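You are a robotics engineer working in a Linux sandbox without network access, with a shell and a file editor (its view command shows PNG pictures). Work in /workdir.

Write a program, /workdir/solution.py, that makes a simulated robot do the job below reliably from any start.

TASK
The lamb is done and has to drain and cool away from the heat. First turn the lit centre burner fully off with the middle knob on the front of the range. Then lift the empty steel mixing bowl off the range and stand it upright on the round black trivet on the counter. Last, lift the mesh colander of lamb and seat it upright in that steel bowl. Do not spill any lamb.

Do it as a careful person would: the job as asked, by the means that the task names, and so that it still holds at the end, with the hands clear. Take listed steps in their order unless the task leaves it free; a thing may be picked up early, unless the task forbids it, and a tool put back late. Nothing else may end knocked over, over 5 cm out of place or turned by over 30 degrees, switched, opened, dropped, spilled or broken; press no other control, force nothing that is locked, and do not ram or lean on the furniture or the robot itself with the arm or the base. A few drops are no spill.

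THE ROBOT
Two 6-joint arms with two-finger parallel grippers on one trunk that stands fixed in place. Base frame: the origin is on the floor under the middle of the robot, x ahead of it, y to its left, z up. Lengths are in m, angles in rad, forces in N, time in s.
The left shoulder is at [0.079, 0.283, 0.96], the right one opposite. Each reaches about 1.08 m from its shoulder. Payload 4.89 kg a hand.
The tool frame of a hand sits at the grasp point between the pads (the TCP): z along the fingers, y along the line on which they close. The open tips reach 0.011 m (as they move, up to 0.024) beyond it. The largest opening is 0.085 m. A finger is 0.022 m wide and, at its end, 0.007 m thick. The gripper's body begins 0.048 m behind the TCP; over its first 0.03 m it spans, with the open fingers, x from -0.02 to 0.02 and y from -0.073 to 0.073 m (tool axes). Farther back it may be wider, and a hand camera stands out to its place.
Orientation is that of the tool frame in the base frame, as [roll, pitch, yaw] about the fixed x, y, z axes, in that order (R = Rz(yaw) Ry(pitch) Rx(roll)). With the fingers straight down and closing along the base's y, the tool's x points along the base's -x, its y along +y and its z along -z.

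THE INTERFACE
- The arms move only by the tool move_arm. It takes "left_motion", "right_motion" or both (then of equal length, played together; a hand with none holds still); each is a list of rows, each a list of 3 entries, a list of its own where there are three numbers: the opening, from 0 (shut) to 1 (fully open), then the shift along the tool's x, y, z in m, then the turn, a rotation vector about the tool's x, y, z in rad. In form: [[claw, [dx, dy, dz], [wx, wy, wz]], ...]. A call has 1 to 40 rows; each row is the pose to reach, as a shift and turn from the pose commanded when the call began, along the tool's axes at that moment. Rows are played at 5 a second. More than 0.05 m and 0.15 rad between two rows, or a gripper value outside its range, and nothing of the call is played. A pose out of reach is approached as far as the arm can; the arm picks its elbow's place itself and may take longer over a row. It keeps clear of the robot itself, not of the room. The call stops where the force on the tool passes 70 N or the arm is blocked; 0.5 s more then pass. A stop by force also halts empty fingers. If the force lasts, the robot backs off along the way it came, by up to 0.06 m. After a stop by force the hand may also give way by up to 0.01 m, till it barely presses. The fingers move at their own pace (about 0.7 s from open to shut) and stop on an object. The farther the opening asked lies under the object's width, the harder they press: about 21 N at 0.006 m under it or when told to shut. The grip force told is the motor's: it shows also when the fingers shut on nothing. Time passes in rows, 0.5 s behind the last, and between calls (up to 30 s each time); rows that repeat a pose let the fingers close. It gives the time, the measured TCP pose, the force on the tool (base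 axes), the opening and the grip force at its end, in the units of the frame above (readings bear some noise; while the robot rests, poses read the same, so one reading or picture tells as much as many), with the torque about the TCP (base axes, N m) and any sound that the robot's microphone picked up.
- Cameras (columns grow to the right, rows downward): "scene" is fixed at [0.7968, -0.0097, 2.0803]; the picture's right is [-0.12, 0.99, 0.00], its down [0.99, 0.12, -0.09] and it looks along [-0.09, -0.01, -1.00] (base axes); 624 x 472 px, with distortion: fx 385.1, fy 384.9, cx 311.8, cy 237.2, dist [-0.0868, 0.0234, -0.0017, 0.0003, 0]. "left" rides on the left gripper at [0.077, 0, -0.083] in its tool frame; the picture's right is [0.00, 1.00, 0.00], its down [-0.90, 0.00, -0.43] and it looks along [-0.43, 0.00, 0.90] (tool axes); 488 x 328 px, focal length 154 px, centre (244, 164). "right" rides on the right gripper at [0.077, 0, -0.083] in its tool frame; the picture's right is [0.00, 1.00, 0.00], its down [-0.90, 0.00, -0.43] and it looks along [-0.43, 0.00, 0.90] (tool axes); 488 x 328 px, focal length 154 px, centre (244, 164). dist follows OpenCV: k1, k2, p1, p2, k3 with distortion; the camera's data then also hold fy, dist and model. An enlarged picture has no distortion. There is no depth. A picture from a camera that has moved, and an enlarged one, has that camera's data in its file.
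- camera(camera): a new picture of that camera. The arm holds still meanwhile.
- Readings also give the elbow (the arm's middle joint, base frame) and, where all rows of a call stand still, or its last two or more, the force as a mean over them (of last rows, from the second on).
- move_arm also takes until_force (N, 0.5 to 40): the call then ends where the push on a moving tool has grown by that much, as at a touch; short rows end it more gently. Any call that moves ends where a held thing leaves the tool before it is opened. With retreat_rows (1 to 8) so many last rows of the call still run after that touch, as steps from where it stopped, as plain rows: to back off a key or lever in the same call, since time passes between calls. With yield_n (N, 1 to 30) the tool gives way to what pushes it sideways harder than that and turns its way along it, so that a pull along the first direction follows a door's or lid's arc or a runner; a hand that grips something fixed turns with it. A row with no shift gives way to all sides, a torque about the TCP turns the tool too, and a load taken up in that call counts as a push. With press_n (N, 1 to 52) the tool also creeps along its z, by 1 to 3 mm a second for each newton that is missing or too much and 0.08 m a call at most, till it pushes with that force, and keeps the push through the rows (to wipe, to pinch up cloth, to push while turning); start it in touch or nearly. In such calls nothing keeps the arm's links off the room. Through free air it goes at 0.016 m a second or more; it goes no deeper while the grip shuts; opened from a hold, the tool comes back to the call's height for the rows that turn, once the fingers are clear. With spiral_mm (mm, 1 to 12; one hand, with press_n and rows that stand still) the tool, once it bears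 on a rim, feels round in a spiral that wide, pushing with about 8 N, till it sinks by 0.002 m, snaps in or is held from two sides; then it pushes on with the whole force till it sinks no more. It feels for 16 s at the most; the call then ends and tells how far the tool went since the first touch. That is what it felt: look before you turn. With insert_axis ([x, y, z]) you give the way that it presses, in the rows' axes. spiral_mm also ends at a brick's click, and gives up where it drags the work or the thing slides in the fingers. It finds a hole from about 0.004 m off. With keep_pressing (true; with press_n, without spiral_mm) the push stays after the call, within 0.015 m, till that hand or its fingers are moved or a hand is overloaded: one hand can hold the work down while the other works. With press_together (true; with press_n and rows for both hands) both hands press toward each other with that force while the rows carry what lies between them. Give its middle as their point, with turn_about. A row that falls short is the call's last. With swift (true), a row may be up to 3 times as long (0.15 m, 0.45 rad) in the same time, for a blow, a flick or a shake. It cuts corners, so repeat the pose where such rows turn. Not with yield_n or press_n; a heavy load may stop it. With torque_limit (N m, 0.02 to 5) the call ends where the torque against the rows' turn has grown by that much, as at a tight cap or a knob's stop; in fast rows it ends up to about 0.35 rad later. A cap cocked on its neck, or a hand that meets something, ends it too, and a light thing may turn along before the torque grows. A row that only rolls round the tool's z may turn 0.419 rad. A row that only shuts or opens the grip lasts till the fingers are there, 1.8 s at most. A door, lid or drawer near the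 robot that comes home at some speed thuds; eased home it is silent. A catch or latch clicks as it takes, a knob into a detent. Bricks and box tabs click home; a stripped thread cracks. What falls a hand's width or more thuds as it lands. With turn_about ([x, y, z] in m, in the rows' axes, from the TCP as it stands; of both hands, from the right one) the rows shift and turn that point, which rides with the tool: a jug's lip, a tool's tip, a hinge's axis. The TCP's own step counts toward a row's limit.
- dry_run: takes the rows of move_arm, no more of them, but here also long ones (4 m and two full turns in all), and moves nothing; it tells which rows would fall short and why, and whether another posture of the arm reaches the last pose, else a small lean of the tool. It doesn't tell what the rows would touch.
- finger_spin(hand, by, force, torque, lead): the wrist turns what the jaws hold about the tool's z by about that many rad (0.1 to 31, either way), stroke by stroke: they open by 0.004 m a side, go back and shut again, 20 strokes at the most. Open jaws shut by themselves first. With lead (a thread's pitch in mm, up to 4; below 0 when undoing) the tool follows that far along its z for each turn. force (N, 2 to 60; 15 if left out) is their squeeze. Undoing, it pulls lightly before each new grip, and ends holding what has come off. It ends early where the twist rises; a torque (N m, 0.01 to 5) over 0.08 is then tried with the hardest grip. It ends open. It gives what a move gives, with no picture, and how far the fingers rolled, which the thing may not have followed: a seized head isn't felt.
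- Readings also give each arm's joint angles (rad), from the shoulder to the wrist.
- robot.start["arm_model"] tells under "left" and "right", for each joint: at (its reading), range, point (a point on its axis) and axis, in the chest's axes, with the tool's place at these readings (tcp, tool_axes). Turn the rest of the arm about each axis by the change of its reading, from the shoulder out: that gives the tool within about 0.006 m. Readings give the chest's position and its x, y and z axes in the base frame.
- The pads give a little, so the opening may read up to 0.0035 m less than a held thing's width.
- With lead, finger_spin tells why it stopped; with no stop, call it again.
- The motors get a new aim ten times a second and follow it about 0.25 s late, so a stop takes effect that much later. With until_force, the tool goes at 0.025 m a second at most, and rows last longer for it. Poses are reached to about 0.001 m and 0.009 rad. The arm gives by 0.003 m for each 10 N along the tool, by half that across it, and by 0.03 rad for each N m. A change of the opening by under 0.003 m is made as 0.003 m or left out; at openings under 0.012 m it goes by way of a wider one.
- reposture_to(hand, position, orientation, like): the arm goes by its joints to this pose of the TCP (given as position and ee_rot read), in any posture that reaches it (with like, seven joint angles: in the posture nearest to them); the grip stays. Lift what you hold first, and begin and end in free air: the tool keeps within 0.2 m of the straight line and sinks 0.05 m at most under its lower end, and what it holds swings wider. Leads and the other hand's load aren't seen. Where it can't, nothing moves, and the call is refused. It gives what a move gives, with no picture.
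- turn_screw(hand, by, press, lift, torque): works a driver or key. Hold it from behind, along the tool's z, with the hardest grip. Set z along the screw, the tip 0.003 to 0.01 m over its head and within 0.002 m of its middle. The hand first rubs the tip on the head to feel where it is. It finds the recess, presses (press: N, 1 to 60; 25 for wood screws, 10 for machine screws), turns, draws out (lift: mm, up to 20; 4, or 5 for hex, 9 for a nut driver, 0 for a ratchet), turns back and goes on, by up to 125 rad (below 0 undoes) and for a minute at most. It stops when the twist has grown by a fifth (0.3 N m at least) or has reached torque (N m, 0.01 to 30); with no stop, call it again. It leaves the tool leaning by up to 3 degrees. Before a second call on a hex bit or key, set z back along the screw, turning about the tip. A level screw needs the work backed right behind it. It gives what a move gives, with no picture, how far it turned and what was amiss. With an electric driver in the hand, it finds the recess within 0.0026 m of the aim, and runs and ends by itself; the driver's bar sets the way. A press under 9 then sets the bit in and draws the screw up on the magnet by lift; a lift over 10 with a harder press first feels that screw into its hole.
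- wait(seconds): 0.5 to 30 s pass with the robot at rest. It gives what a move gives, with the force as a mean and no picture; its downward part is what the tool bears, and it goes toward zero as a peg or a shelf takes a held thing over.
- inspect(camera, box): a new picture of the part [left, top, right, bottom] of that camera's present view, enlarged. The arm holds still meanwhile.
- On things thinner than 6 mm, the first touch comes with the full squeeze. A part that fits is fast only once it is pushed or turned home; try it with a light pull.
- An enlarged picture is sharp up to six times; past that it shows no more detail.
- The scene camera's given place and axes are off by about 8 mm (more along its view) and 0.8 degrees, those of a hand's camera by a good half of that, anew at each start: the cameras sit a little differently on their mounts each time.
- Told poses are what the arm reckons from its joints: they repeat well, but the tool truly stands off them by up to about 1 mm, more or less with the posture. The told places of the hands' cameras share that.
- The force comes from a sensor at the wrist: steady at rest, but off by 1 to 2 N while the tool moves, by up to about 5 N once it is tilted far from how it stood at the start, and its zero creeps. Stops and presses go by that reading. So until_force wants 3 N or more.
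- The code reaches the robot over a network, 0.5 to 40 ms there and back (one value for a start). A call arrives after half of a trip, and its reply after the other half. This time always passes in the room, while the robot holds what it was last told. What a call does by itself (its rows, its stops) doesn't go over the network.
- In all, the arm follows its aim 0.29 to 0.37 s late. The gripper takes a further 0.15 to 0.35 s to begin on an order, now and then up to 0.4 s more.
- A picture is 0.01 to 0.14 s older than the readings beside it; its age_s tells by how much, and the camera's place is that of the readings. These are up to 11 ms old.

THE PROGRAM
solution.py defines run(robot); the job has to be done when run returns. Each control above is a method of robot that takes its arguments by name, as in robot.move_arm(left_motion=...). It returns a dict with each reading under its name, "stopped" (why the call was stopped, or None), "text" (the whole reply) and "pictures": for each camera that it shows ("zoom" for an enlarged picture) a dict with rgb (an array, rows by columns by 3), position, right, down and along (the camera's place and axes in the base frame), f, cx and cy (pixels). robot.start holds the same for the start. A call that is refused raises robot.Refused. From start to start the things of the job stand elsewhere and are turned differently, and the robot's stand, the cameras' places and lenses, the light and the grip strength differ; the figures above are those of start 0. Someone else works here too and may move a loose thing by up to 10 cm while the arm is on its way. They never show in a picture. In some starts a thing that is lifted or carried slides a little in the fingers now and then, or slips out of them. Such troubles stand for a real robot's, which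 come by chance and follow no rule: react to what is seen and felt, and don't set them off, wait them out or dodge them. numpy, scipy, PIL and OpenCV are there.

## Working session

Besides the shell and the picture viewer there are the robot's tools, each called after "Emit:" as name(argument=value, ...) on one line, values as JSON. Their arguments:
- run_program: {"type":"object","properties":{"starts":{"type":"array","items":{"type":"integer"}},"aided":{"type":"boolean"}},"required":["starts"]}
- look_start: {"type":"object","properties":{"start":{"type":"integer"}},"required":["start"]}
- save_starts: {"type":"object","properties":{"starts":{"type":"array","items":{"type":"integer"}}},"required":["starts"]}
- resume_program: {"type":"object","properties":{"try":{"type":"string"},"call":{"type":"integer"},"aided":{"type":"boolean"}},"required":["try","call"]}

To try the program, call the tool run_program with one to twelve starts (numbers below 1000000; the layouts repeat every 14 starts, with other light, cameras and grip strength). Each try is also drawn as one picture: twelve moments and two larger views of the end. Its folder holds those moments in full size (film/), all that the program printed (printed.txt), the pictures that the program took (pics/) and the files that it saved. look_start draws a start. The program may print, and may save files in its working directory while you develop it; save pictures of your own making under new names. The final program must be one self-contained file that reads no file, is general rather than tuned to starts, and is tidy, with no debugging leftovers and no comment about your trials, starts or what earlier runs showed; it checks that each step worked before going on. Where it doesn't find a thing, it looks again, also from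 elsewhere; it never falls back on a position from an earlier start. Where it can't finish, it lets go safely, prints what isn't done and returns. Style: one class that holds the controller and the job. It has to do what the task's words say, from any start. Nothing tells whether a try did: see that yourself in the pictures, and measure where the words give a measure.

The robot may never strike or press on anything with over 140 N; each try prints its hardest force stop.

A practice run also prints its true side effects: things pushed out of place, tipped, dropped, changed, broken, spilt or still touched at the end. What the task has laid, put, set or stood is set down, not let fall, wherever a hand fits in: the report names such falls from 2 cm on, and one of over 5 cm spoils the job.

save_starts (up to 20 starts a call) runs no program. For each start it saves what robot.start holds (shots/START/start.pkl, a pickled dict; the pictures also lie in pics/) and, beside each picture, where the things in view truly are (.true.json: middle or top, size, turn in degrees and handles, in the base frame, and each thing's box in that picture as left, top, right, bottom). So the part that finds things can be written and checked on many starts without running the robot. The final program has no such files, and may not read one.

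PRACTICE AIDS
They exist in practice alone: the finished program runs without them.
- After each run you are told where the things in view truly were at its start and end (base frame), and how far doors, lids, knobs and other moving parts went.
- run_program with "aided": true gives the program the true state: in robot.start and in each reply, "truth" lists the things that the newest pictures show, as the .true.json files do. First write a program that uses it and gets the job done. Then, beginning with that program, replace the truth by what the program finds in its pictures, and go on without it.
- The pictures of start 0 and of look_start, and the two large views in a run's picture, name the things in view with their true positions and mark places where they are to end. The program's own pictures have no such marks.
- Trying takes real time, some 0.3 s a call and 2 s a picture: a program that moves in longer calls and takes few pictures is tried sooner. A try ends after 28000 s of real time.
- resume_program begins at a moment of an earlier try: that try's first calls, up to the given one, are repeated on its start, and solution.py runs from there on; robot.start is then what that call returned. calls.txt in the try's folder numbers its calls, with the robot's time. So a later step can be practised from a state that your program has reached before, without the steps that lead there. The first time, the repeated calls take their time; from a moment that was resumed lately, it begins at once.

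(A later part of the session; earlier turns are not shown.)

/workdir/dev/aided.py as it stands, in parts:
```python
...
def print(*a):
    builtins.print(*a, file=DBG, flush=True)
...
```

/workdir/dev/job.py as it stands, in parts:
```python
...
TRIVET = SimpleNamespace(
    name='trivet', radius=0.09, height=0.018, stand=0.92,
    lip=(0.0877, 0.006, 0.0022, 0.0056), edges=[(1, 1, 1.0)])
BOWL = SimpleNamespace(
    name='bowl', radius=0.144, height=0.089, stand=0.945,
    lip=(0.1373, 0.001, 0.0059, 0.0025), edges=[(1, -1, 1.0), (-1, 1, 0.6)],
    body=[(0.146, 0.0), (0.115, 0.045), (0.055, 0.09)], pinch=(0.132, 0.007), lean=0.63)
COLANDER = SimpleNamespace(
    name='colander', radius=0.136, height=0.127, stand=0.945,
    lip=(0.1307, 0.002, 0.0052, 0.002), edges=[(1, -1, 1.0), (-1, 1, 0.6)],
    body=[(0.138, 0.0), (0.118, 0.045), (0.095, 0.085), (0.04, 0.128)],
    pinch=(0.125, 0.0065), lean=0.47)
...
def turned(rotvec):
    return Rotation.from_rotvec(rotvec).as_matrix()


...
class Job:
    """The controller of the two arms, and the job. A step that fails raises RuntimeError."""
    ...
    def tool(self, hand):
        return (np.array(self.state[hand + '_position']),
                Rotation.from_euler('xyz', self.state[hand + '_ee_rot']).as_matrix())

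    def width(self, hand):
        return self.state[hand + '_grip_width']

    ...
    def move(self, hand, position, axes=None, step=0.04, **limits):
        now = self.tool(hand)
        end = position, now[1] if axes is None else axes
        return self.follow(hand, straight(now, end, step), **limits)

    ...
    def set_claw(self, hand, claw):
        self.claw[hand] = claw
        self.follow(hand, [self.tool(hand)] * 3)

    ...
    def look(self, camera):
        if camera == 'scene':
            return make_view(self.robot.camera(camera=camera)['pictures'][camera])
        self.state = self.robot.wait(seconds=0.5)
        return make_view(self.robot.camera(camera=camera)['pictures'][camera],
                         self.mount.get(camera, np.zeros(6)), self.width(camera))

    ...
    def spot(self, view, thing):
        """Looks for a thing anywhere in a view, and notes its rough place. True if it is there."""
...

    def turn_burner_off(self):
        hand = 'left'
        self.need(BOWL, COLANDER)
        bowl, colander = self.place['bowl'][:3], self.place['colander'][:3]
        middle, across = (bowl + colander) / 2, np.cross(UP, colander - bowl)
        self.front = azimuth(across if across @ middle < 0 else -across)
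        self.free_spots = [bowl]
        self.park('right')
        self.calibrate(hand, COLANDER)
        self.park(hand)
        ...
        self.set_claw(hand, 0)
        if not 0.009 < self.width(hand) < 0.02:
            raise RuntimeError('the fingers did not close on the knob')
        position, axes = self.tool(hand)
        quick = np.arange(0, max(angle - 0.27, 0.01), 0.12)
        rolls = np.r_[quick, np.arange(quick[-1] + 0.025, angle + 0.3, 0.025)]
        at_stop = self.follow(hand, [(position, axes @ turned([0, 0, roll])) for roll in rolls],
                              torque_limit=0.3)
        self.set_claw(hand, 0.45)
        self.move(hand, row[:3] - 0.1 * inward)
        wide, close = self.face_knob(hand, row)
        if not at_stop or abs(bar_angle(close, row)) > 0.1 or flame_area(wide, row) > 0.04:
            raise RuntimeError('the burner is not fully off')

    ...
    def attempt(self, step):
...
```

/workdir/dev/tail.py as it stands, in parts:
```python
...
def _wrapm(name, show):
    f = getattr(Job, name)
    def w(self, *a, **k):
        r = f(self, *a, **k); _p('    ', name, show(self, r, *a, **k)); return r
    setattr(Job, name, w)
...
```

```bash
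cd /workdir && cat dev/build.sh dev/tail.py dev/h_knob.py dev/h_move.py; ls; ls dev
```

```text
#!/bin/bash
# usage: dev/build.sh [hookfile]
cd /workdir
python - "$@" <<'PY'
import sys
t=open('dev/tail.py').read()
if len(sys.argv)>1: t=t.replace('#HOOK',open(sys.argv[1]).read())
open('solution.py','w').write(open('dev/job.py').read()+t)
compile(open('solution.py').read(),'solution.py','exec')
PY


# ---------------- development only ----------------
import pickle as _pickle, sys as _sys, traceback as _tb, time as _time
np.set_printoptions(precision=4, suppress=True, linewidth=200)
_DBG = open('dbg.txt', 'w'); _LOG = []; _T = {}; _N = [0]
_NAME = {'bowl': 'steel mixing bowl', 'colander': 'mesh colander', 'trivet': 'trivet'}
def _p(*a): print(*a, file=_DBG, flush=True)
def _chain():
    f = _sys._getframe(2); out = []
    while f:
        if isinstance(f.f_locals.get('self'), Job) and f.f_code.co_name not in ('run', 'attempt', 'w', 'look', 'follow'): out.append(f.f_code.co_name)
        f = f.f_back
    return '>'.join(out[::-1])
class _Robot:
    def __init__(s, r): s._r = r; s.start = r.start; s.Refused = r.Refused; s.last = r.start; s._truth(r.start)
    def _truth(s, r):
        for t in r.get('truth') or []: _T[t['name']] = t
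    def __getattr__(s, name):
        def call(**k):
            r = getattr(s._r, name)(**k); s._truth(r); _N[0] += 1; ch = _chain()
            if name in ('camera', 'inspect'):
                pic = r['pictures']['zoom' if name == 'inspect' else k['camera']]
                _LOG.append(dict(n=_N[0], tag=ch, cam=k['camera'], zoom=name == 'inspect', pic=pic, truth=dict(_T), state={a: b for a, b in s.last.items() if a not in ('pictures', 'truth', 'text')}))
                _p('#%d t=%.1f pic %d %s %s' % (_N[0], s.last['time_s'], len(_LOG) - 1, k['camera'], ch))
            else:
                s.last = r
                for h in SIDE:
                    if h + '_motion' in k and (r['stopped'] or 'sound' in r['text'].lower() or 'heard' in r['text'].lower()):
                        _p('#%d t=%.1f STOP' % (_N[0], r['time_s']), ch, h, r['stopped'], r[h + '_position'], r[h + '_force'], r[h + '_grip_width'], [l for l in r['text'].split('\n') if 'sound' in l.lower() or 'heard' in l.lower()])
            return r
        return call
def _err(thing, pose):
    t = _T.get(_NAME[thing.name])
    if pose is None: return 'None'
    txt = '%s lean %.1f' % (pose[:3], np.degrees(lean_of(pose)))
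    if t: txt += ' ERR %s (tilt %s)' % (((pose[:3] - rim_axes(pose)[:, 2] * thing.height / 2 - t['centre']) * 1000).round(1), t['tilt'])
    return txt
def _wrap(name, show):
    f = globals()[name]
    def w(*a, **k):
        r = f(*a, **k); _p('    ', name, show(r, *a, **k)); return r
    globals()[name] = w
_sc = lambda v, th, p: '' if p is None else ' score %.2f' % rim_scores(v, th, p[None])[0]
_wrap('find_rim', lambda r, v, th, g, *a: '%s n=%d %s' % (th.name, len(g), _err(th, r)) + _sc(v, th, r))
_wrap('find_near', lambda r, v, th, *a: '%s %s' % (th.name, _err(th, r)) + _sc(v, th, r))
_wrap('fit_held', lambda r, v, th, b, t: '%s %s score %.2f; believed%s shift %s' % (th.name, _err(th, r[0]), r[1], _sc(v, th, b), ((r[0] - b) * 1000).round(0)))
_wrap('find_handles', lambda r, *a: r and round(np.degrees(r)))
_wrap('find_mount', lambda r, *a: (r * 1000).round(1))
_wrap('fit_knob_row', lambda r, *a: '%s %s' % (r, _T.get('centre burner knob', {}).get('pivot')))
_wrap('bar_angle', lambda r, *a: round(np.degrees(r)))
_wrap('flame_area', lambda r, *a: round(r, 3))
def _wrapm(name, show):
    f = getattr(Job, name)
    def w(self, *a, **k):
        r = f(self, *a, **k); _p('    ', name, show(self, r, *a, **k)); return r
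    setattr(Job, name, w)
_wrapm('watch', lambda s, r, h: '%s F %s T %s w %.4f g %s -> %s' % (h, s.state[h + '_force'], s.state[h + '_torque'], s.width(h), s.state[h + '_grasp_force'], _err(s.hold[h].thing, s.held_pose(h))))
_wrapm('lower', lambda s, r, h, g: 'miss %.4f F %s' % (r, s.state[h + '_force']))
_wrapm('pick', lambda s, r, h, th, pl, hi: '%s %s ease %.2f bearing %.0f roll %d end %.0f w %.4f empty %.1f' % (h, th.name, pl.ease, np.degrees(wrap(pl.bearing - s.front)), pl.roll, np.degrees(wrap(pl.end - s.front)), s.width(h), s.hold[h].empty))
#HOOK
def run(robot):
    t0 = _time.process_time(); job = Job(_Robot(robot))
    try:
        job.run()
    except Exception:
        print(_tb.format_exc()[-900:])
    finally:
        _p('END t=%.1f cpu %.1f' % (job.state['time_s'], _time.process_time() - t0))
        _pickle.dump(dict(log=_LOG, mount=job.mount), open('log.pkl', 'wb'))
def _run(self):
    hand='left'; self.claw[hand]=0
    position, axes = self.tool(hand); t0=np.array(self.state['left_torque']); last=0
    for roll in (1.4,1.48,1.52,1.54,1.56,1.58,1.6,1.62,1.65,1.58,1.55):
        self.follow(hand,[(position, axes @ turned([0,0,r])) for r in np.linspace(last,roll,int(abs(roll-last)/0.12)+2)[1:]]); last=roll
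        txt=self.state['text']
        r=self.robot.wait(seconds=0.5); self.state=r; self.robot.camera(camera=hand)
        k=_T['centre burner knob']
        print(roll,'real %.3f'%Rotation.from_matrix(axes.T@self.tool(hand)[1]).as_rotvec()[2],'T',(np.array(r['left_torque'])-t0).round(2),'F',r['left_force'],'w',r['left_grip_width'],k['now'],[l for l in txt.split('\n') if 'click' in l])

Job.run=_run
_init=Job.__init__
def _i(self,robot):
    robot.start['arm_model']={'left':{'range':[[-2.96706, 2.96706], [-1.65806, 1.95477], [0.0, 0.0], [0.03491, 2.86234], [-1.15192, 4.76475], [-2.96706, 2.96706], [-3.05433, 3.05433]]}} if 'arm_model' not in robot.start else robot.start['arm_model']
    _init(self,robot)
Job.__init__=_i
# stale beliefs: as if things had been moved by 10 cm
_rng=np.random.default_rng(); _once=set()
def _shift(self,*names):
    d=level(0.1*heading(_rng.uniform(0,6.283)))
    for n in names: self.place[n]=self.place[n]+d
    print('SHIFT',names,d[:2]); _p('SHIFT',names,d[:2])
def _first(k):
    if k in _once: return False
    _once.add(k); return True
_pick=Job.pick
def pick(self,hand,thing,plan,high):
    if _first('pick'+thing.name): _shift(self,thing.name)
    return _pick(self,hand,thing,plan,high)
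Job.pick=pick
_del=Job.deliver
def deliver(self,hand,base):
    if _first('del'+base.name):
        if base is TRIVET: _shift(self,'trivet')
        else: _shift(self,'bowl')
    return _del(self,hand,base)
Job.deliver=deliver
dev
pics
runs
shots
solution.py
start0
aided.py
build.sh
ds.py
e1.py
e2.py
e3.py
e4.py
h_knob.py
h_move.py
h_rel.py
h_zoom.py
job.py
job_v1.py
kin.py
lib.py
m0.png
m12.png
m4.png
m8.png
mont.py
ring.py
scenes.pkl
scenes.py
sh2.py
show.py
slip.py
sm.py
sum.py
t.py
t1.py
t10.py
t11.py
t12.py
t13.py
t14.py
t15.py
t16.py
t17.py
t18.py
t19.py
t2.py
t20.py
t3.py
t4.py
t5.py
t6.py
t7.py
t8.py
t9.py
tail.py
v.png
v2.png
vis.py
```

```bash
cd /workdir && python - <<'EOF'
s=open('dev/job.py').read()
old=s[s.index("        position, axes = self.tool(hand)\n        quick = "):s.index("        self.set_claw(hand, 0.45)\n        self.move(hand, row[:3] - 0.1 * inward)")]
s=s.replace(old,"        at_stop = self.turn_to_stop(hand, angle)\n")
s=s.replace('''    def turn_burner_off(self):
''','''    def twist(self, hand):
        """The torque on the resting tool about its own axis."""
        self.state = self.robot.wait(seconds=0.5)
        return self.tool(hand)[1][:, 2] @ self.state[hand + '_torque']

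    def turn_to_stop(self, hand, angle):
        """Turns the gripped knob clockwise by about angle. True once it rests on its stop."""
        slack = self.twist(hand)
        for roll in [max(angle - 0.1, 0.02)] + [0.02] * 20:
            position, axes = self.tool(hand)
            self.move(hand, position, axes @ turned([0, 0, roll]), torque_limit=0.4)
            if slack - self.twist(hand) > 0.25:
                return True
        return False

    def turn_burner_off(self):
''')
open('dev/job.py','w').write(s)
t=open('dev/tail.py').read()
t=t.replace("#HOOK","_wrapm('twist', lambda s, r, h: '%.3f F %s w %.4f knob %s' % (r, s.state[h + '_force'], s.width(h), _T.get('centre burner knob', {}).get('now')))\n#HOOK")
open('dev/tail.py','w').write(t)
EOF
cat > dev/h_kn.py <<'EOF'
def _run(self):
    view = self.look('scene')
    for thing in (BOWL, COLANDER, TRIVET):
        self.spot(view, thing)
    print(self.attempt(self.turn_burner_off))
Job.run=_run
EOF
dev/build.sh dev/h_kn.py; ls runs | tail -8; awk 'length>100{print FNR": "length}' dev/job.py
```

```text
019_start0
019_start1
019_start10
019_start11
019_start12
019_start5
020_start10
021_start10
253: 101
611: 102
727: 102
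```

Emit:
run_program(starts=[10,3,7], aided=true)

```text
start 10: the program ran to its end; ended at 89 s after 65 calls; force stops 0; side effects: none; picture: runs/022_start10/film.png
truly, at the start (base frame, m): centre burner knob middle [0.715, 0.15, 0.832], turned to 90.0 degrees (shut 0.0, open 165.0); steel mixing bowl middle [0.891, -0.071, 0.99], turned -90.0 degrees; trivet middle [0.764, -0.593, 0.929], turned 23.0 degrees; mesh colander middle [0.881, 0.379, 1.009], turned -90.0 degrees; bowl top [0.891, -0.071, 0.949], turned -90.0 degrees
truly, at the end (base frame, m): centre burner knob middle [0.715, 0.15, 0.832], turned to -0.0 degrees (shut 0.0, open 165.0); steel mixing bowl middle [0.891, -0.071, 0.99], turned -90.0 degrees; trivet middle [0.764, -0.593, 0.929], turned 23.0 degrees; mesh colander middle [0.881, 0.379, 1.009], turned -90.0 degrees; bowl top [0.891, -0.071, 0.949], turned -90.0 degrees
truly, parts that move: centre burner knob turns from 0 (shut) to 165 (open) degrees: 90 at the start, -0 to 90 on the way, -0 at the end; back left burner knob turns from 0 (shut) to 165 (open) degrees: 0 at the start, 0 to 0 on the way, 0 at the end; oven light knob turns from 0 (shut) to 90 (open) degrees: 0 at the start, 0 to 0 on the way, 0 at the end; front left burner knob turns from 0 (shut) to 165 (open) degrees: 0 at the start, 0 to 0 on the way, 0 at the end; front right burner knob turns from 0 (shut) to 165 (open) degrees: 0 at the start, 0 to 0 on the way, 0 at the end; back right burner knob turns from 0 (shut) to 165 (open) degrees: 0 at the start, 0 to 0 on the way, 0 at the end; oven dial turns from 0 (shut) to 260 (open) degrees: 0 at the start, 0 to 0 on the way, 0 at the end; oven door turns from 0 (shut) to 88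 (open) degrees: -0 at the start, -0 to -0 on the way, -0 at the end
True

start 3: the program ran to its end; ended at 90 s after 65 calls; force stops 0; side effects: none; picture: runs/022_start3/film.png
truly, at the start (base frame, m): centre burner knob middle [0.765, 0.2, 0.832], turned to 90.0 degrees (shut 0.0, open 165.0); steel mixing bowl middle [0.941, -0.021, 0.99], turned -90.0 degrees; trivet middle [0.781, -0.436, 0.929], turned 150.0 degrees; mesh colander middle [0.931, 0.429, 1.009], turned -90.0 degrees; bowl top [0.941, -0.021, 0.949], turned -90.0 degrees
truly, at the end (base frame, m): centre burner knob middle [0.765, 0.2, 0.832], turned to -0.0 degrees (shut 0.0, open 165.0); steel mixing bowl middle [0.941, -0.021, 0.99], turned -90.0 degrees; trivet middle [0.781, -0.436, 0.929], turned 150.0 degrees; mesh colander middle [0.931, 0.429, 1.009], turned -90.0 degrees; bowl top [0.941, -0.021, 0.949], turned -90.0 degrees
truly, parts that move: centre burner knob turns from 0 (shut) to 165 (open) degrees: 90 at the start, -0 to 90 on the way, -0 at the end; back left burner knob turns from 0 (shut) to 165 (open) degrees: 0 at the start, 0 to 0 on the way, 0 at the end; front left burner knob turns from 0 (shut) to 165 (open) degrees: 0 at the start, 0 to 0 on the way, 0 at the end; oven light knob turns from 0 (shut) to 90 (open) degrees: 0 at the start, 0 to 0 on the way, 0 at the end; front right burner knob turns from 0 (shut) to 165 (open) degrees: 0 at the start, 0 to 0 on the way, 0 at the end; back right burner knob turns from 0 (shut) to 165 (open) degrees: 0 at the start, 0 to 0 on the way, 0 at the end; oven dial turns from 0 (shut) to 260 (open) degrees: 0 at the start, 0 to 0 on the way, 0 at the end; oven door turns from 0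 (shut) to 88 (open) degrees: -0 at the start, -0 to -0 on the way, -0 at the end
True

start 7: the program ran to its end; ended at 93 s after 65 calls; force stops 0; side effects: none; picture: runs/022_start7/film.png
truly, at the start (base frame, m): centre burner knob middle [0.766, 0.2, 0.832], turned to 90.0 degrees (shut 0.0, open 165.0); steel mixing bowl middle [0.941, -0.022, 0.99], turned -90.0 degrees; trivet middle [0.797, -0.491, 0.929], turned -40.0 degrees; mesh colander middle [0.931, 0.429, 1.009], turned -90.0 degrees; bowl top [0.941, -0.022, 0.949], turned -90.0 degrees
truly, at the end (base frame, m): centre burner knob middle [0.766, 0.2, 0.832], turned to -0.0 degrees (shut 0.0, open 165.0); steel mixing bowl middle [0.941, -0.022, 0.99], turned -90.0 degrees; trivet middle [0.797, -0.491, 0.929], turned -40.0 degrees; mesh colander middle [0.931, 0.429, 1.009], turned -90.0 degrees; bowl top [0.941, -0.022, 0.949], turned -90.0 degrees
truly, parts that move: centre burner knob turns from 0 (shut) to 165 (open) degrees: 90 at the start, -0 to 90.5 on the way, -0 at the end; back left burner knob turns from 0 (shut) to 165 (open) degrees: 0 at the start, 0 to 0 on the way, 0 at the end; front left burner knob turns from 0 (shut) to 165 (open) degrees: 0 at the start, 0 to 0 on the way, 0 at the end; oven light knob turns from 0 (shut) to 90 (open) degrees: 0 at the start, 0 to 0 on the way, 0 at the end; front right burner knob turns from 0 (shut) to 165 (open) degrees: 0 at the start, 0 to 0 on the way, 0 at the end; back right burner knob turns from 0 (shut) to 165 (open) degrees: 0 at the start, 0 to 0 on the way, 0 at the end; oven dial turns from 0 (shut) to 260 (open) degrees: 0 at the start, 0 to 0 on the way, 0 at the end; oven door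 turns from 0 (shut) to 88 (open) degrees: -0 at the start, -0 to -0 on the way, -0 at the end
True
```

```bash
cd /workdir && for s in 10 3 7; do grep -E "twist|bar_angle|STOP|flame" runs/022_start$s/dbg.txt; echo; done
```

```text
     bar_angle 92
     twist 0.130 F [-1.4, -1.0, 2.1] w 0.0147 knob 89.1
     twist 0.150 F [-2.4, -0.8, 1.6] w 0.0147 knob 2.9
     twist 0.140 F [-2.7, 0.1, 1.7] w 0.0147 knob 1.7
     twist 0.151 F [-2.9, -0.6, 1.8] w 0.0147 knob 0.6
     twist 0.050 F [-2.6, -0.2, 2.2] w 0.0147 knob -0.0
     twist 0.019 F [-3.1, -0.4, 2.4] w 0.0147 knob -0.0
     twist 0.039 F [-2.7, -1.0, 2.8] w 0.0147 knob -0.0
     twist -0.240 F [-2.2, -0.9, 1.6] w 0.0147 knob -0.0
     bar_angle 1
     flame_area 0.0

     bar_angle 92
     twist 0.021 F [-1.2, -2.1, 1.5] w 0.0149 knob 86.6
     twist 0.029 F [-1.9, 2.8, -0.3] w 0.0149 knob 0.6
     twist -0.101 F [-1.7, 2.9, -0.3] w 0.0149 knob -0.0
     twist -0.021 F [-1.5, 2.6, -0.1] w 0.0149 knob -0.0
     twist -0.090 F [-2.2, 2.6, -0.1] w 0.0149 knob -0.0
     twist -0.052 F [-2.0, 3.0, -1.3] w 0.0149 knob -0.0
     twist -0.171 F [-0.9, -0.2, 1.0] w 0.0149 knob -0.0
     twist -0.480 F [-1.3, 0.2, 1.7] w 0.0149 knob -0.0
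     bar_angle 1
     flame_area 0.0

     bar_angle 92
     twist -0.090 F [-0.2, 4.1, 3.2] w 0.0148 knob 90.5
     twist -0.076 F [-3.0, 5.7, 2.8] w 0.0148 knob 4.3
     twist -0.092 F [0.1, 4.1, -0.5] w 0.0148 knob 3.4
     twist -0.085 F [-0.3, 3.9, -0.9] w 0.0148 knob 2.1
     twist -0.096 F [-0.1, 3.5, -1.4] w 0.0148 knob 1.2
     twist -0.095 F [-0.2, 4.1, -0.6] w 0.0148 knob 0.1
     twist -0.167 F [0.6, 2.6, -0.8] w 0.0148 knob -0.0
     twist -0.475 F [0.5, 3.3, -1.0] w 0.0148 knob -0.0
     bar_angle -1
     flame_area 0.0
```

```bash
cd /workdir && dev/build.sh
```

```text
(no output)
```

Emit:
run_program(starts=[101,215,329,443,557,671,785,899])

```text
start 101: the program ran to its end; ended at 282 s after 198 calls; force stops 0; side effects: none; picture: runs/023_start101/film.png
truly, at the start (base frame, m): centre burner knob middle [0.765, 0.2, 0.832], turned to 90.0 degrees (shut 0.0, open 165.0); steel mixing bowl middle [0.941, -0.021, 0.99], turned -90.0 degrees; trivet middle [0.781, -0.436, 0.929], turned 150.0 degrees; mesh colander middle [0.931, 0.429, 1.009], turned -90.0 degrees; bowl top [0.941, -0.021, 0.949], turned -90.0 degrees
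truly, at the end (base frame, m): centre burner knob middle [0.765, 0.2, 0.832], turned to -0.0 degrees (shut 0.0, open 165.0); steel mixing bowl middle [0.777, -0.435, 0.983], turned -90.0 degrees; trivet middle [0.781, -0.436, 0.929], turned 150.0 degrees; mesh colander middle [0.779, -0.434, 1.006], turned -108.0 degrees; bowl top [0.777, -0.435, 0.942], turned -90.0 degrees
truly, parts that move: centre burner knob turns from 0 (shut) to 165 (open) degrees: 90 at the start, -0 to 90 on the way, -0 at the end; back left burner knob turns from 0 (shut) to 165 (open) degrees: 0 at the start, 0 to 0 on the way, 0 at the end; front left burner knob turns from 0 (shut) to 165 (open) degrees: 0 at the start, 0 to 0 on the way, 0 at the end; oven light knob turns from 0 (shut) to 90 (open) degrees: 0 at the start, 0 to 0 on the way, 0 at the end; front right burner knob turns from 0 (shut) to 165 (open) degrees: 0 at the start, 0 to 0 on the way, 0 at the end; back right burner knob turns from 0 (shut) to 165 (open) degrees: 0 at the start, 0 to 0 on the way, 0 at the end; oven dial turns from 0 (shut) to 260 (open) degrees: 0 at the start, 0 to 0 on the way, 0 at the end; oven door turns from 0 (shut) to 88 (open) degrees: -0 at the start, -0 to -0 on the way, -0 at the end
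Done: the burner is off, and the colander sits in the bowl on the trivet.

start 215: the program ran to its end; ended at 242 s after 174 calls; force stops 0; side effects: none; picture: runs/023_start215/film.png
truly, at the start (base frame, m): centre burner knob middle [0.716, 0.25, 0.832], turned to 90.0 degrees (shut 0.0, open 165.0); steel mixing bowl middle [0.891, 0.028, 0.99], turned -90.0 degrees; trivet middle [0.73, -0.298, 0.929], turned -180.0 degrees; mesh colander middle [0.881, 0.479, 1.009], turned -90.0 degrees; bowl top [0.891, 0.028, 0.949], turned -90.0 degrees; oven dial middle [0.715, -0.075, 0.832], turned to 0.0 degrees (shut 0.0, open 260.0); back right burner knob middle [0.715, 0.01, 0.832], turned to 0.0 degrees (shut 0.0, open 165.0); wooden spatula middle [0.81, 0.194, 0.949], turned 84.0 degrees
truly, at the end (base frame, m): centre burner knob middle [0.716, 0.25, 0.832], turned to -0.0 degrees (shut 0.0, open 165.0); steel mixing bowl middle [0.729, -0.295, 0.983], turned -89.0 degrees; trivet middle [0.73, -0.298, 0.929], turned -180.0 degrees; mesh colander middle [0.731, -0.294, 1.006], turned -99.0 degrees; bowl top [0.729, -0.295, 0.942], turned -89.0 degrees
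truly, parts that move: centre burner knob turns from 0 (shut) to 165 (open) degrees: 90 at the start, -0 to 90 on the way, -0 at the end; oven dial turns from 0 (shut) to 260 (open) degrees: 0 at the start, 0 to 0 on the way, 0 at the end; back right burner knob turns from 0 (shut) to 165 (open) degrees: 0 at the start, 0 to 0 on the way, 0 at the end; back left burner knob turns from 0 (shut) to 165 (open) degrees: 0 at the start, 0 to 0 on the way, 0 at the end; front left burner knob turns from 0 (shut) to 165 (open) degrees: 0 at the start, 0 to 0 on the way, 0 at the end; oven light knob turns from 0 (shut) to 90 (open) degrees: 0 at the start, 0 to 0 on the way, 0 at the end; front right burner knob turns from 0 (shut) to 165 (open) degrees: 0 at the start, 0 to 0 on the way, 0 at the end; oven door turns from 0 (shut) to 88 (open) degrees: -0 at the start, -0 to -0 on the way, -0 at the end
Done: the burner is off, and the colander sits in the bowl on the trivet.

start 329: the program ran to its end; ended at 306 s after 212 calls; force stops 0; side effects: none; picture: runs/023_start329/film.png
truly, at the start (base frame, m): centre burner knob middle [0.766, 0.2, 0.832], turned to 90.0 degrees (shut 0.0, open 165.0); steel mixing bowl middle [0.941, -0.022, 0.99], turned -90.0 degrees; trivet middle [0.797, -0.491, 0.929], turned -40.0 degrees; mesh colander middle [0.931, 0.429, 1.009], turned -90.0 degrees; bowl top [0.941, -0.022, 0.949], turned -90.0 degrees; wooden spatula middle [0.86, 0.144, 0.949], turned 84.0 degrees; front left burner knob middle [0.766, 0.355, 0.832], turned to 0.0 degrees (shut 0.0, open 165.0)
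truly, at the end (base frame, m): centre burner knob middle [0.766, 0.2, 0.832], turned to -0.0 degrees (shut 0.0, open 165.0); steel mixing bowl middle [0.797, -0.495, 0.983], turned -91.0 degrees; trivet middle [0.797, -0.491, 0.929], turned -40.0 degrees; mesh colander middle [0.794, -0.501, 1.006], turned -110.0 degrees; bowl top [0.797, -0.495, 0.942], turned -91.0 degrees
truly, parts that move: centre burner knob turns from 0 (shut) to 165 (open) degrees: 90 at the start, -0 to 90 on the way, -0 at the end; front left burner knob turns from 0 (shut) to 165 (open) degrees: 0 at the start, 0 to 0 on the way, 0 at the end; back left burner knob turns from 0 (shut) to 165 (open) degrees: 0 at the start, 0 to 0 on the way, 0 at the end; oven light knob turns from 0 (shut) to 90 (open) degrees: 0 at the start, 0 to 0 on the way, 0 at the end; front right burner knob turns from 0 (shut) to 165 (open) degrees: 0 at the start, 0 to 0 on the way, 0 at the end; back right burner knob turns from 0 (shut) to 165 (open) degrees: 0 at the start, 0 to 0 on the way, 0 at the end; oven dial turns from 0 (shut) to 260 (open) degrees: 0 at the start, 0 to 0 on the way, 0 at the end; oven door turns from 0 (shut) to 88 (open) degrees: -0 at the start, -0 to -0 on the way, -0 at the end
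Done: the burner is off, and the colander sits in the bowl on the trivet.

start 443: the program ran to its end; ended at 208 s after 128 calls; force stops 0; side effects: none; picture: runs/023_start443/film.png
truly, at the start (base frame, m): centre burner knob middle [0.715, 0.25, 0.832], turned to 90.0 degrees (shut 0.0, open 165.0); steel mixing bowl middle [0.891, 0.029, 0.99], turned -90.0 degrees; trivet middle [0.769, -0.455, 0.929], turned 100.0 degrees; mesh colander middle [0.881, 0.479, 1.009], turned -90.0 degrees; bowl top [0.891, 0.029, 0.949], turned -90.0 degrees
truly, at the end (base frame, m): centre burner knob middle [0.715, 0.25, 0.832], turned to -0.0 degrees (shut 0.0, open 165.0); steel mixing bowl middle [0.891, 0.029, 0.99], turned -90.0 degrees; trivet middle [0.769, -0.455, 0.929], turned 100.0 degrees; mesh colander middle [0.881, 0.479, 1.009], turned -90.0 degrees; bowl top [0.891, 0.029, 0.949], turned -90.0 degrees
truly, parts that move: centre burner knob turns from 0 (shut) to 165 (open) degrees: 90 at the start, -0 to 90 on the way, -0 at the end; back left burner knob turns from 0 (shut) to 165 (open) degrees: 0 at the start, 0 to 0 on the way, 0 at the end; front left burner knob turns from 0 (shut) to 165 (open) degrees: 0 at the start, 0 to 0 on the way, 0 at the end; oven light knob turns from 0 (shut) to 90 (open) degrees: 0 at the start, 0 to 0 on the way, 0 at the end; front right burner knob turns from 0 (shut) to 165 (open) degrees: 0 at the start, 0 to 0 on the way, 0 at the end; back right burner knob turns from 0 (shut) to 165 (open) degrees: 0 at the start, 0 to 0 on the way, 0 at the end; oven dial turns from 0 (shut) to 260 (open) degrees: 0 at the start, 0 to 0 on the way, 0 at the end; oven door turns from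 0 (shut) to 88 (open) degrees: -0 at the start, -0 to -0 on the way, -0 at the end
Setback: the bowl was not where it had been
Setback: the bowl was not where it had been
Setback: the bowl was not where it had been
Setback: the bowl was not where it had been
Setback: the bowl was not where it had been
Not done: standing the bowl on the trivet; seating the colander in the bowl

start 557: the program ran to its end; ended at 300 s after 212 calls; force stops 0; side effects: none; picture: runs/023_start557/film.png
truly, at the start (base frame, m): centre burner knob middle [0.666, 0.2, 0.832], turned to 90.0 degrees (shut 0.0, open 165.0); steel mixing bowl middle [0.841, -0.022, 0.99], turned -90.0 degrees; trivet middle [0.674, -0.465, 0.929], turned 159.0 degrees; mesh colander middle [0.831, 0.429, 1.009], turned -90.0 degrees; bowl top [0.841, -0.022, 0.949], turned -90.0 degrees
truly, at the end (base frame, m): centre burner knob middle [0.666, 0.2, 0.832], turned to -0.0 degrees (shut 0.0, open 165.0); steel mixing bowl middle [0.679, -0.465, 0.983], turned -91.0 degrees; trivet middle [0.674, -0.465, 0.929], turned 159.0 degrees; mesh colander middle [0.681, -0.462, 1.006], turned -107.0 degrees; bowl top [0.679, -0.465, 0.942], turned -91.0 degrees
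truly, parts that move: centre burner knob turns from 0 (shut) to 165 (open) degrees: 90 at the start, 0 to 91.7 on the way, -0 at the end; back left burner knob turns from 0 (shut) to 165 (open) degrees: 0 at the start, 0 to 0 on the way, 0 at the end; front left burner knob turns from 0 (shut) to 165 (open) degrees: 0 at the start, 0 to 0 on the way, 0 at the end; oven light knob turns from 0 (shut) to 90 (open) degrees: 0 at the start, 0 to 0 on the way, 0 at the end; front right burner knob turns from 0 (shut) to 165 (open) degrees: 0 at the start, 0 to 0 on the way, 0 at the end; back right burner knob turns from 0 (shut) to 165 (open) degrees: 0 at the start, 0 to 0 on the way, 0 at the end; oven dial turns from 0 (shut) to 260 (open) degrees: 0 at the start, 0 to 0 on the way, 0 at the end; oven door turns from 0 (shut) to 88 (open) degrees: -0 at the start, -0 to -0 on the way, -0 at the end
Done: the burner is off, and the colander sits in the bowl on the trivet.

start 671: the program ran to its end; ended at 439 s after 354 calls; force stops 0; side effects: none; picture: runs/023_start671/film.png
truly, at the start (base frame, m): centre burner knob middle [0.715, 0.25, 0.832], turned to 90.0 degrees (shut 0.0, open 165.0); steel mixing bowl middle [0.891, 0.029, 0.99], turned -90.0 degrees; trivet middle [0.733, -0.412, 0.929], turned 21.0 degrees; mesh colander middle [0.881, 0.479, 1.009], turned -90.0 degrees; bowl top [0.891, 0.029, 0.949], turned -90.0 degrees; wooden spatula middle [0.81, 0.194, 0.949], turned 84.0 degrees; front left burner knob middle [0.715, 0.405, 0.832], turned to 0.0 degrees (shut 0.0, open 165.0)
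truly, at the end (base frame, m): centre burner knob middle [0.715, 0.25, 0.832], turned to -0.0 degrees (shut 0.0, open 165.0); steel mixing bowl middle [0.732, -0.413, 0.983], turned -91.0 degrees; trivet middle [0.733, -0.412, 0.929], turned 21.0 degrees; mesh colander middle [0.735, -0.41, 1.006], turned -108.0 degrees; bowl top [0.732, -0.413, 0.942], turned -91.0 degrees
truly, parts that move: centre burner knob turns from 0 (shut) to 165 (open) degrees: 90 at the start, -0 to 92 on the way, -0 at the end; front left burner knob turns from 0 (shut) to 165 (open) degrees: 0 at the start, 0 to 0 on the way, 0 at the end; back left burner knob turns from 0 (shut) to 165 (open) degrees: 0 at the start, 0 to 0 on the way, 0 at the end; oven light knob turns from 0 (shut) to 90 (open) degrees: 0 at the start, 0 to 0 on the way, 0 at the end; front right burner knob turns from 0 (shut) to 165 (open) degrees: 0 at the start, 0 to 0 on the way, 0 at the end; back right burner knob turns from 0 (shut) to 165 (open) degrees: 0 at the start, 0 to 0 on the way, 0 at the end; oven dial turns from 0 (shut) to 260 (open) degrees: 0 at the start, 0 to 0 on the way, 0 at the end; oven door turns from 0 (shut) to 88 (open) degrees: -0 at the start, -0 to -0 on the way, -0 at the end
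Setback: the burner is not fully off
Setback: the burner is not fully off
Done: the burner is off, and the colander sits in the bowl on the trivet.

start 785: the program ran to its end; ended at 288 s after 204 calls; force stops 0; side effects: none; picture: runs/023_start785/film.png
truly, at the start (base frame, m): centre burner knob middle [0.765, 0.2, 0.832], turned to 90.0 degrees (shut 0.0, open 165.0); steel mixing bowl middle [0.941, -0.021, 0.99], turned -90.0 degrees; trivet middle [0.819, -0.437, 0.929], turned 76.0 degrees; mesh colander middle [0.931, 0.429, 1.009], turned -90.0 degrees; bowl top [0.941, -0.021, 0.949], turned -90.0 degrees
truly, at the end (base frame, m): centre burner knob middle [0.765, 0.2, 0.832], turned to -0.0 degrees (shut 0.0, open 165.0); steel mixing bowl middle [0.812, -0.438, 0.983], turned -92.0 degrees; trivet middle [0.819, -0.437, 0.929], turned 76.0 degrees; mesh colander middle [0.814, -0.435, 1.006], turned -106.0 degrees; bowl top [0.812, -0.438, 0.942], turned -92.0 degrees
truly, parts that move: centre burner knob turns from 0 (shut) to 165 (open) degrees: 90 at the start, -0 to 91.5 on the way, -0 at the end; back left burner knob turns from 0 (shut) to 165 (open) degrees: 0 at the start, 0 to 0 on the way, 0 at the end; front left burner knob turns from 0 (shut) to 165 (open) degrees: 0 at the start, 0 to 0 on the way, 0 at the end; oven light knob turns from 0 (shut) to 90 (open) degrees: 0 at the start, 0 to 0 on the way, 0 at the end; front right burner knob turns from 0 (shut) to 165 (open) degrees: 0 at the start, 0 to 0 on the way, 0 at the end; back right burner knob turns from 0 (shut) to 165 (open) degrees: 0 at the start, 0 to 0 on the way, 0 at the end; oven dial turns from 0 (shut) to 260 (open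) degrees: 0 at the start, 0 to 0 on the way, 0 at the end; oven door turns from 0 (shut) to 88 (open) degrees: -0 at the start, -0 to -0 on the way, -0 at the end
Done: the burner is off, and the colander sits in the bowl on the trivet.

start 899: the program ran to its end; ended at 360 s after 264 calls; force stops 0; side effects: none; picture: runs/023_start899/film.png
truly, at the start (base frame, m): centre burner knob middle [0.765, 0.2, 0.832], turned to 90.0 degrees (shut 0.0, open 165.0); steel mixing bowl middle [0.941, -0.021, 0.99], turned -90.0 degrees; trivet middle [0.781, -0.436, 0.929], turned 150.0 degrees; mesh colander middle [0.931, 0.429, 1.009], turned -90.0 degrees; bowl top [0.941, -0.021, 0.949], turned -90.0 degrees
truly, at the end (base frame, m): centre burner knob middle [0.765, 0.2, 0.832], turned to -0.0 degrees (shut 0.0, open 165.0); steel mixing bowl middle [0.781, -0.438, 0.983], turned -90.0 degrees; trivet middle [0.781, -0.436, 0.929], turned 150.0 degrees; mesh colander middle [0.781, -0.442, 1.006], turned -106.0 degrees; bowl top [0.781, -0.438, 0.942], turned -90.0 degrees
truly, parts that move: centre burner knob turns from 0 (shut) to 165 (open) degrees: 90 at the start, -0 to 90.3 on the way, -0 at the end; back left burner knob turns from 0 (shut) to 165 (open) degrees: 0 at the start, 0 to 0 on the way, 0 at the end; front left burner knob turns from 0 (shut) to 165 (open) degrees: 0 at the start, 0 to 0 on the way, 0 at the end; oven light knob turns from 0 (shut) to 90 (open) degrees: 0 at the start, 0 to 0 on the way, 0 at the end; front right burner knob turns from 0 (shut) to 165 (open) degrees: 0 at the start, 0 to 0 on the way, 0 at the end; back right burner knob turns from 0 (shut) to 165 (open) degrees: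 0 at the start, 0 to 0 on the way, 0 at the end; oven dial turns from 0 (shut) to 260 (open) degrees: 0 at the start, 0 to 0 on the way, 0 at the end; oven door turns from 0 (shut) to 88 (open) degrees: -0 at the start, -0 to -0 on the way, -0 at the end
Setback: the burner is not fully off
Done: the burner is off, and the colander sits in the bowl on the trivet.
```

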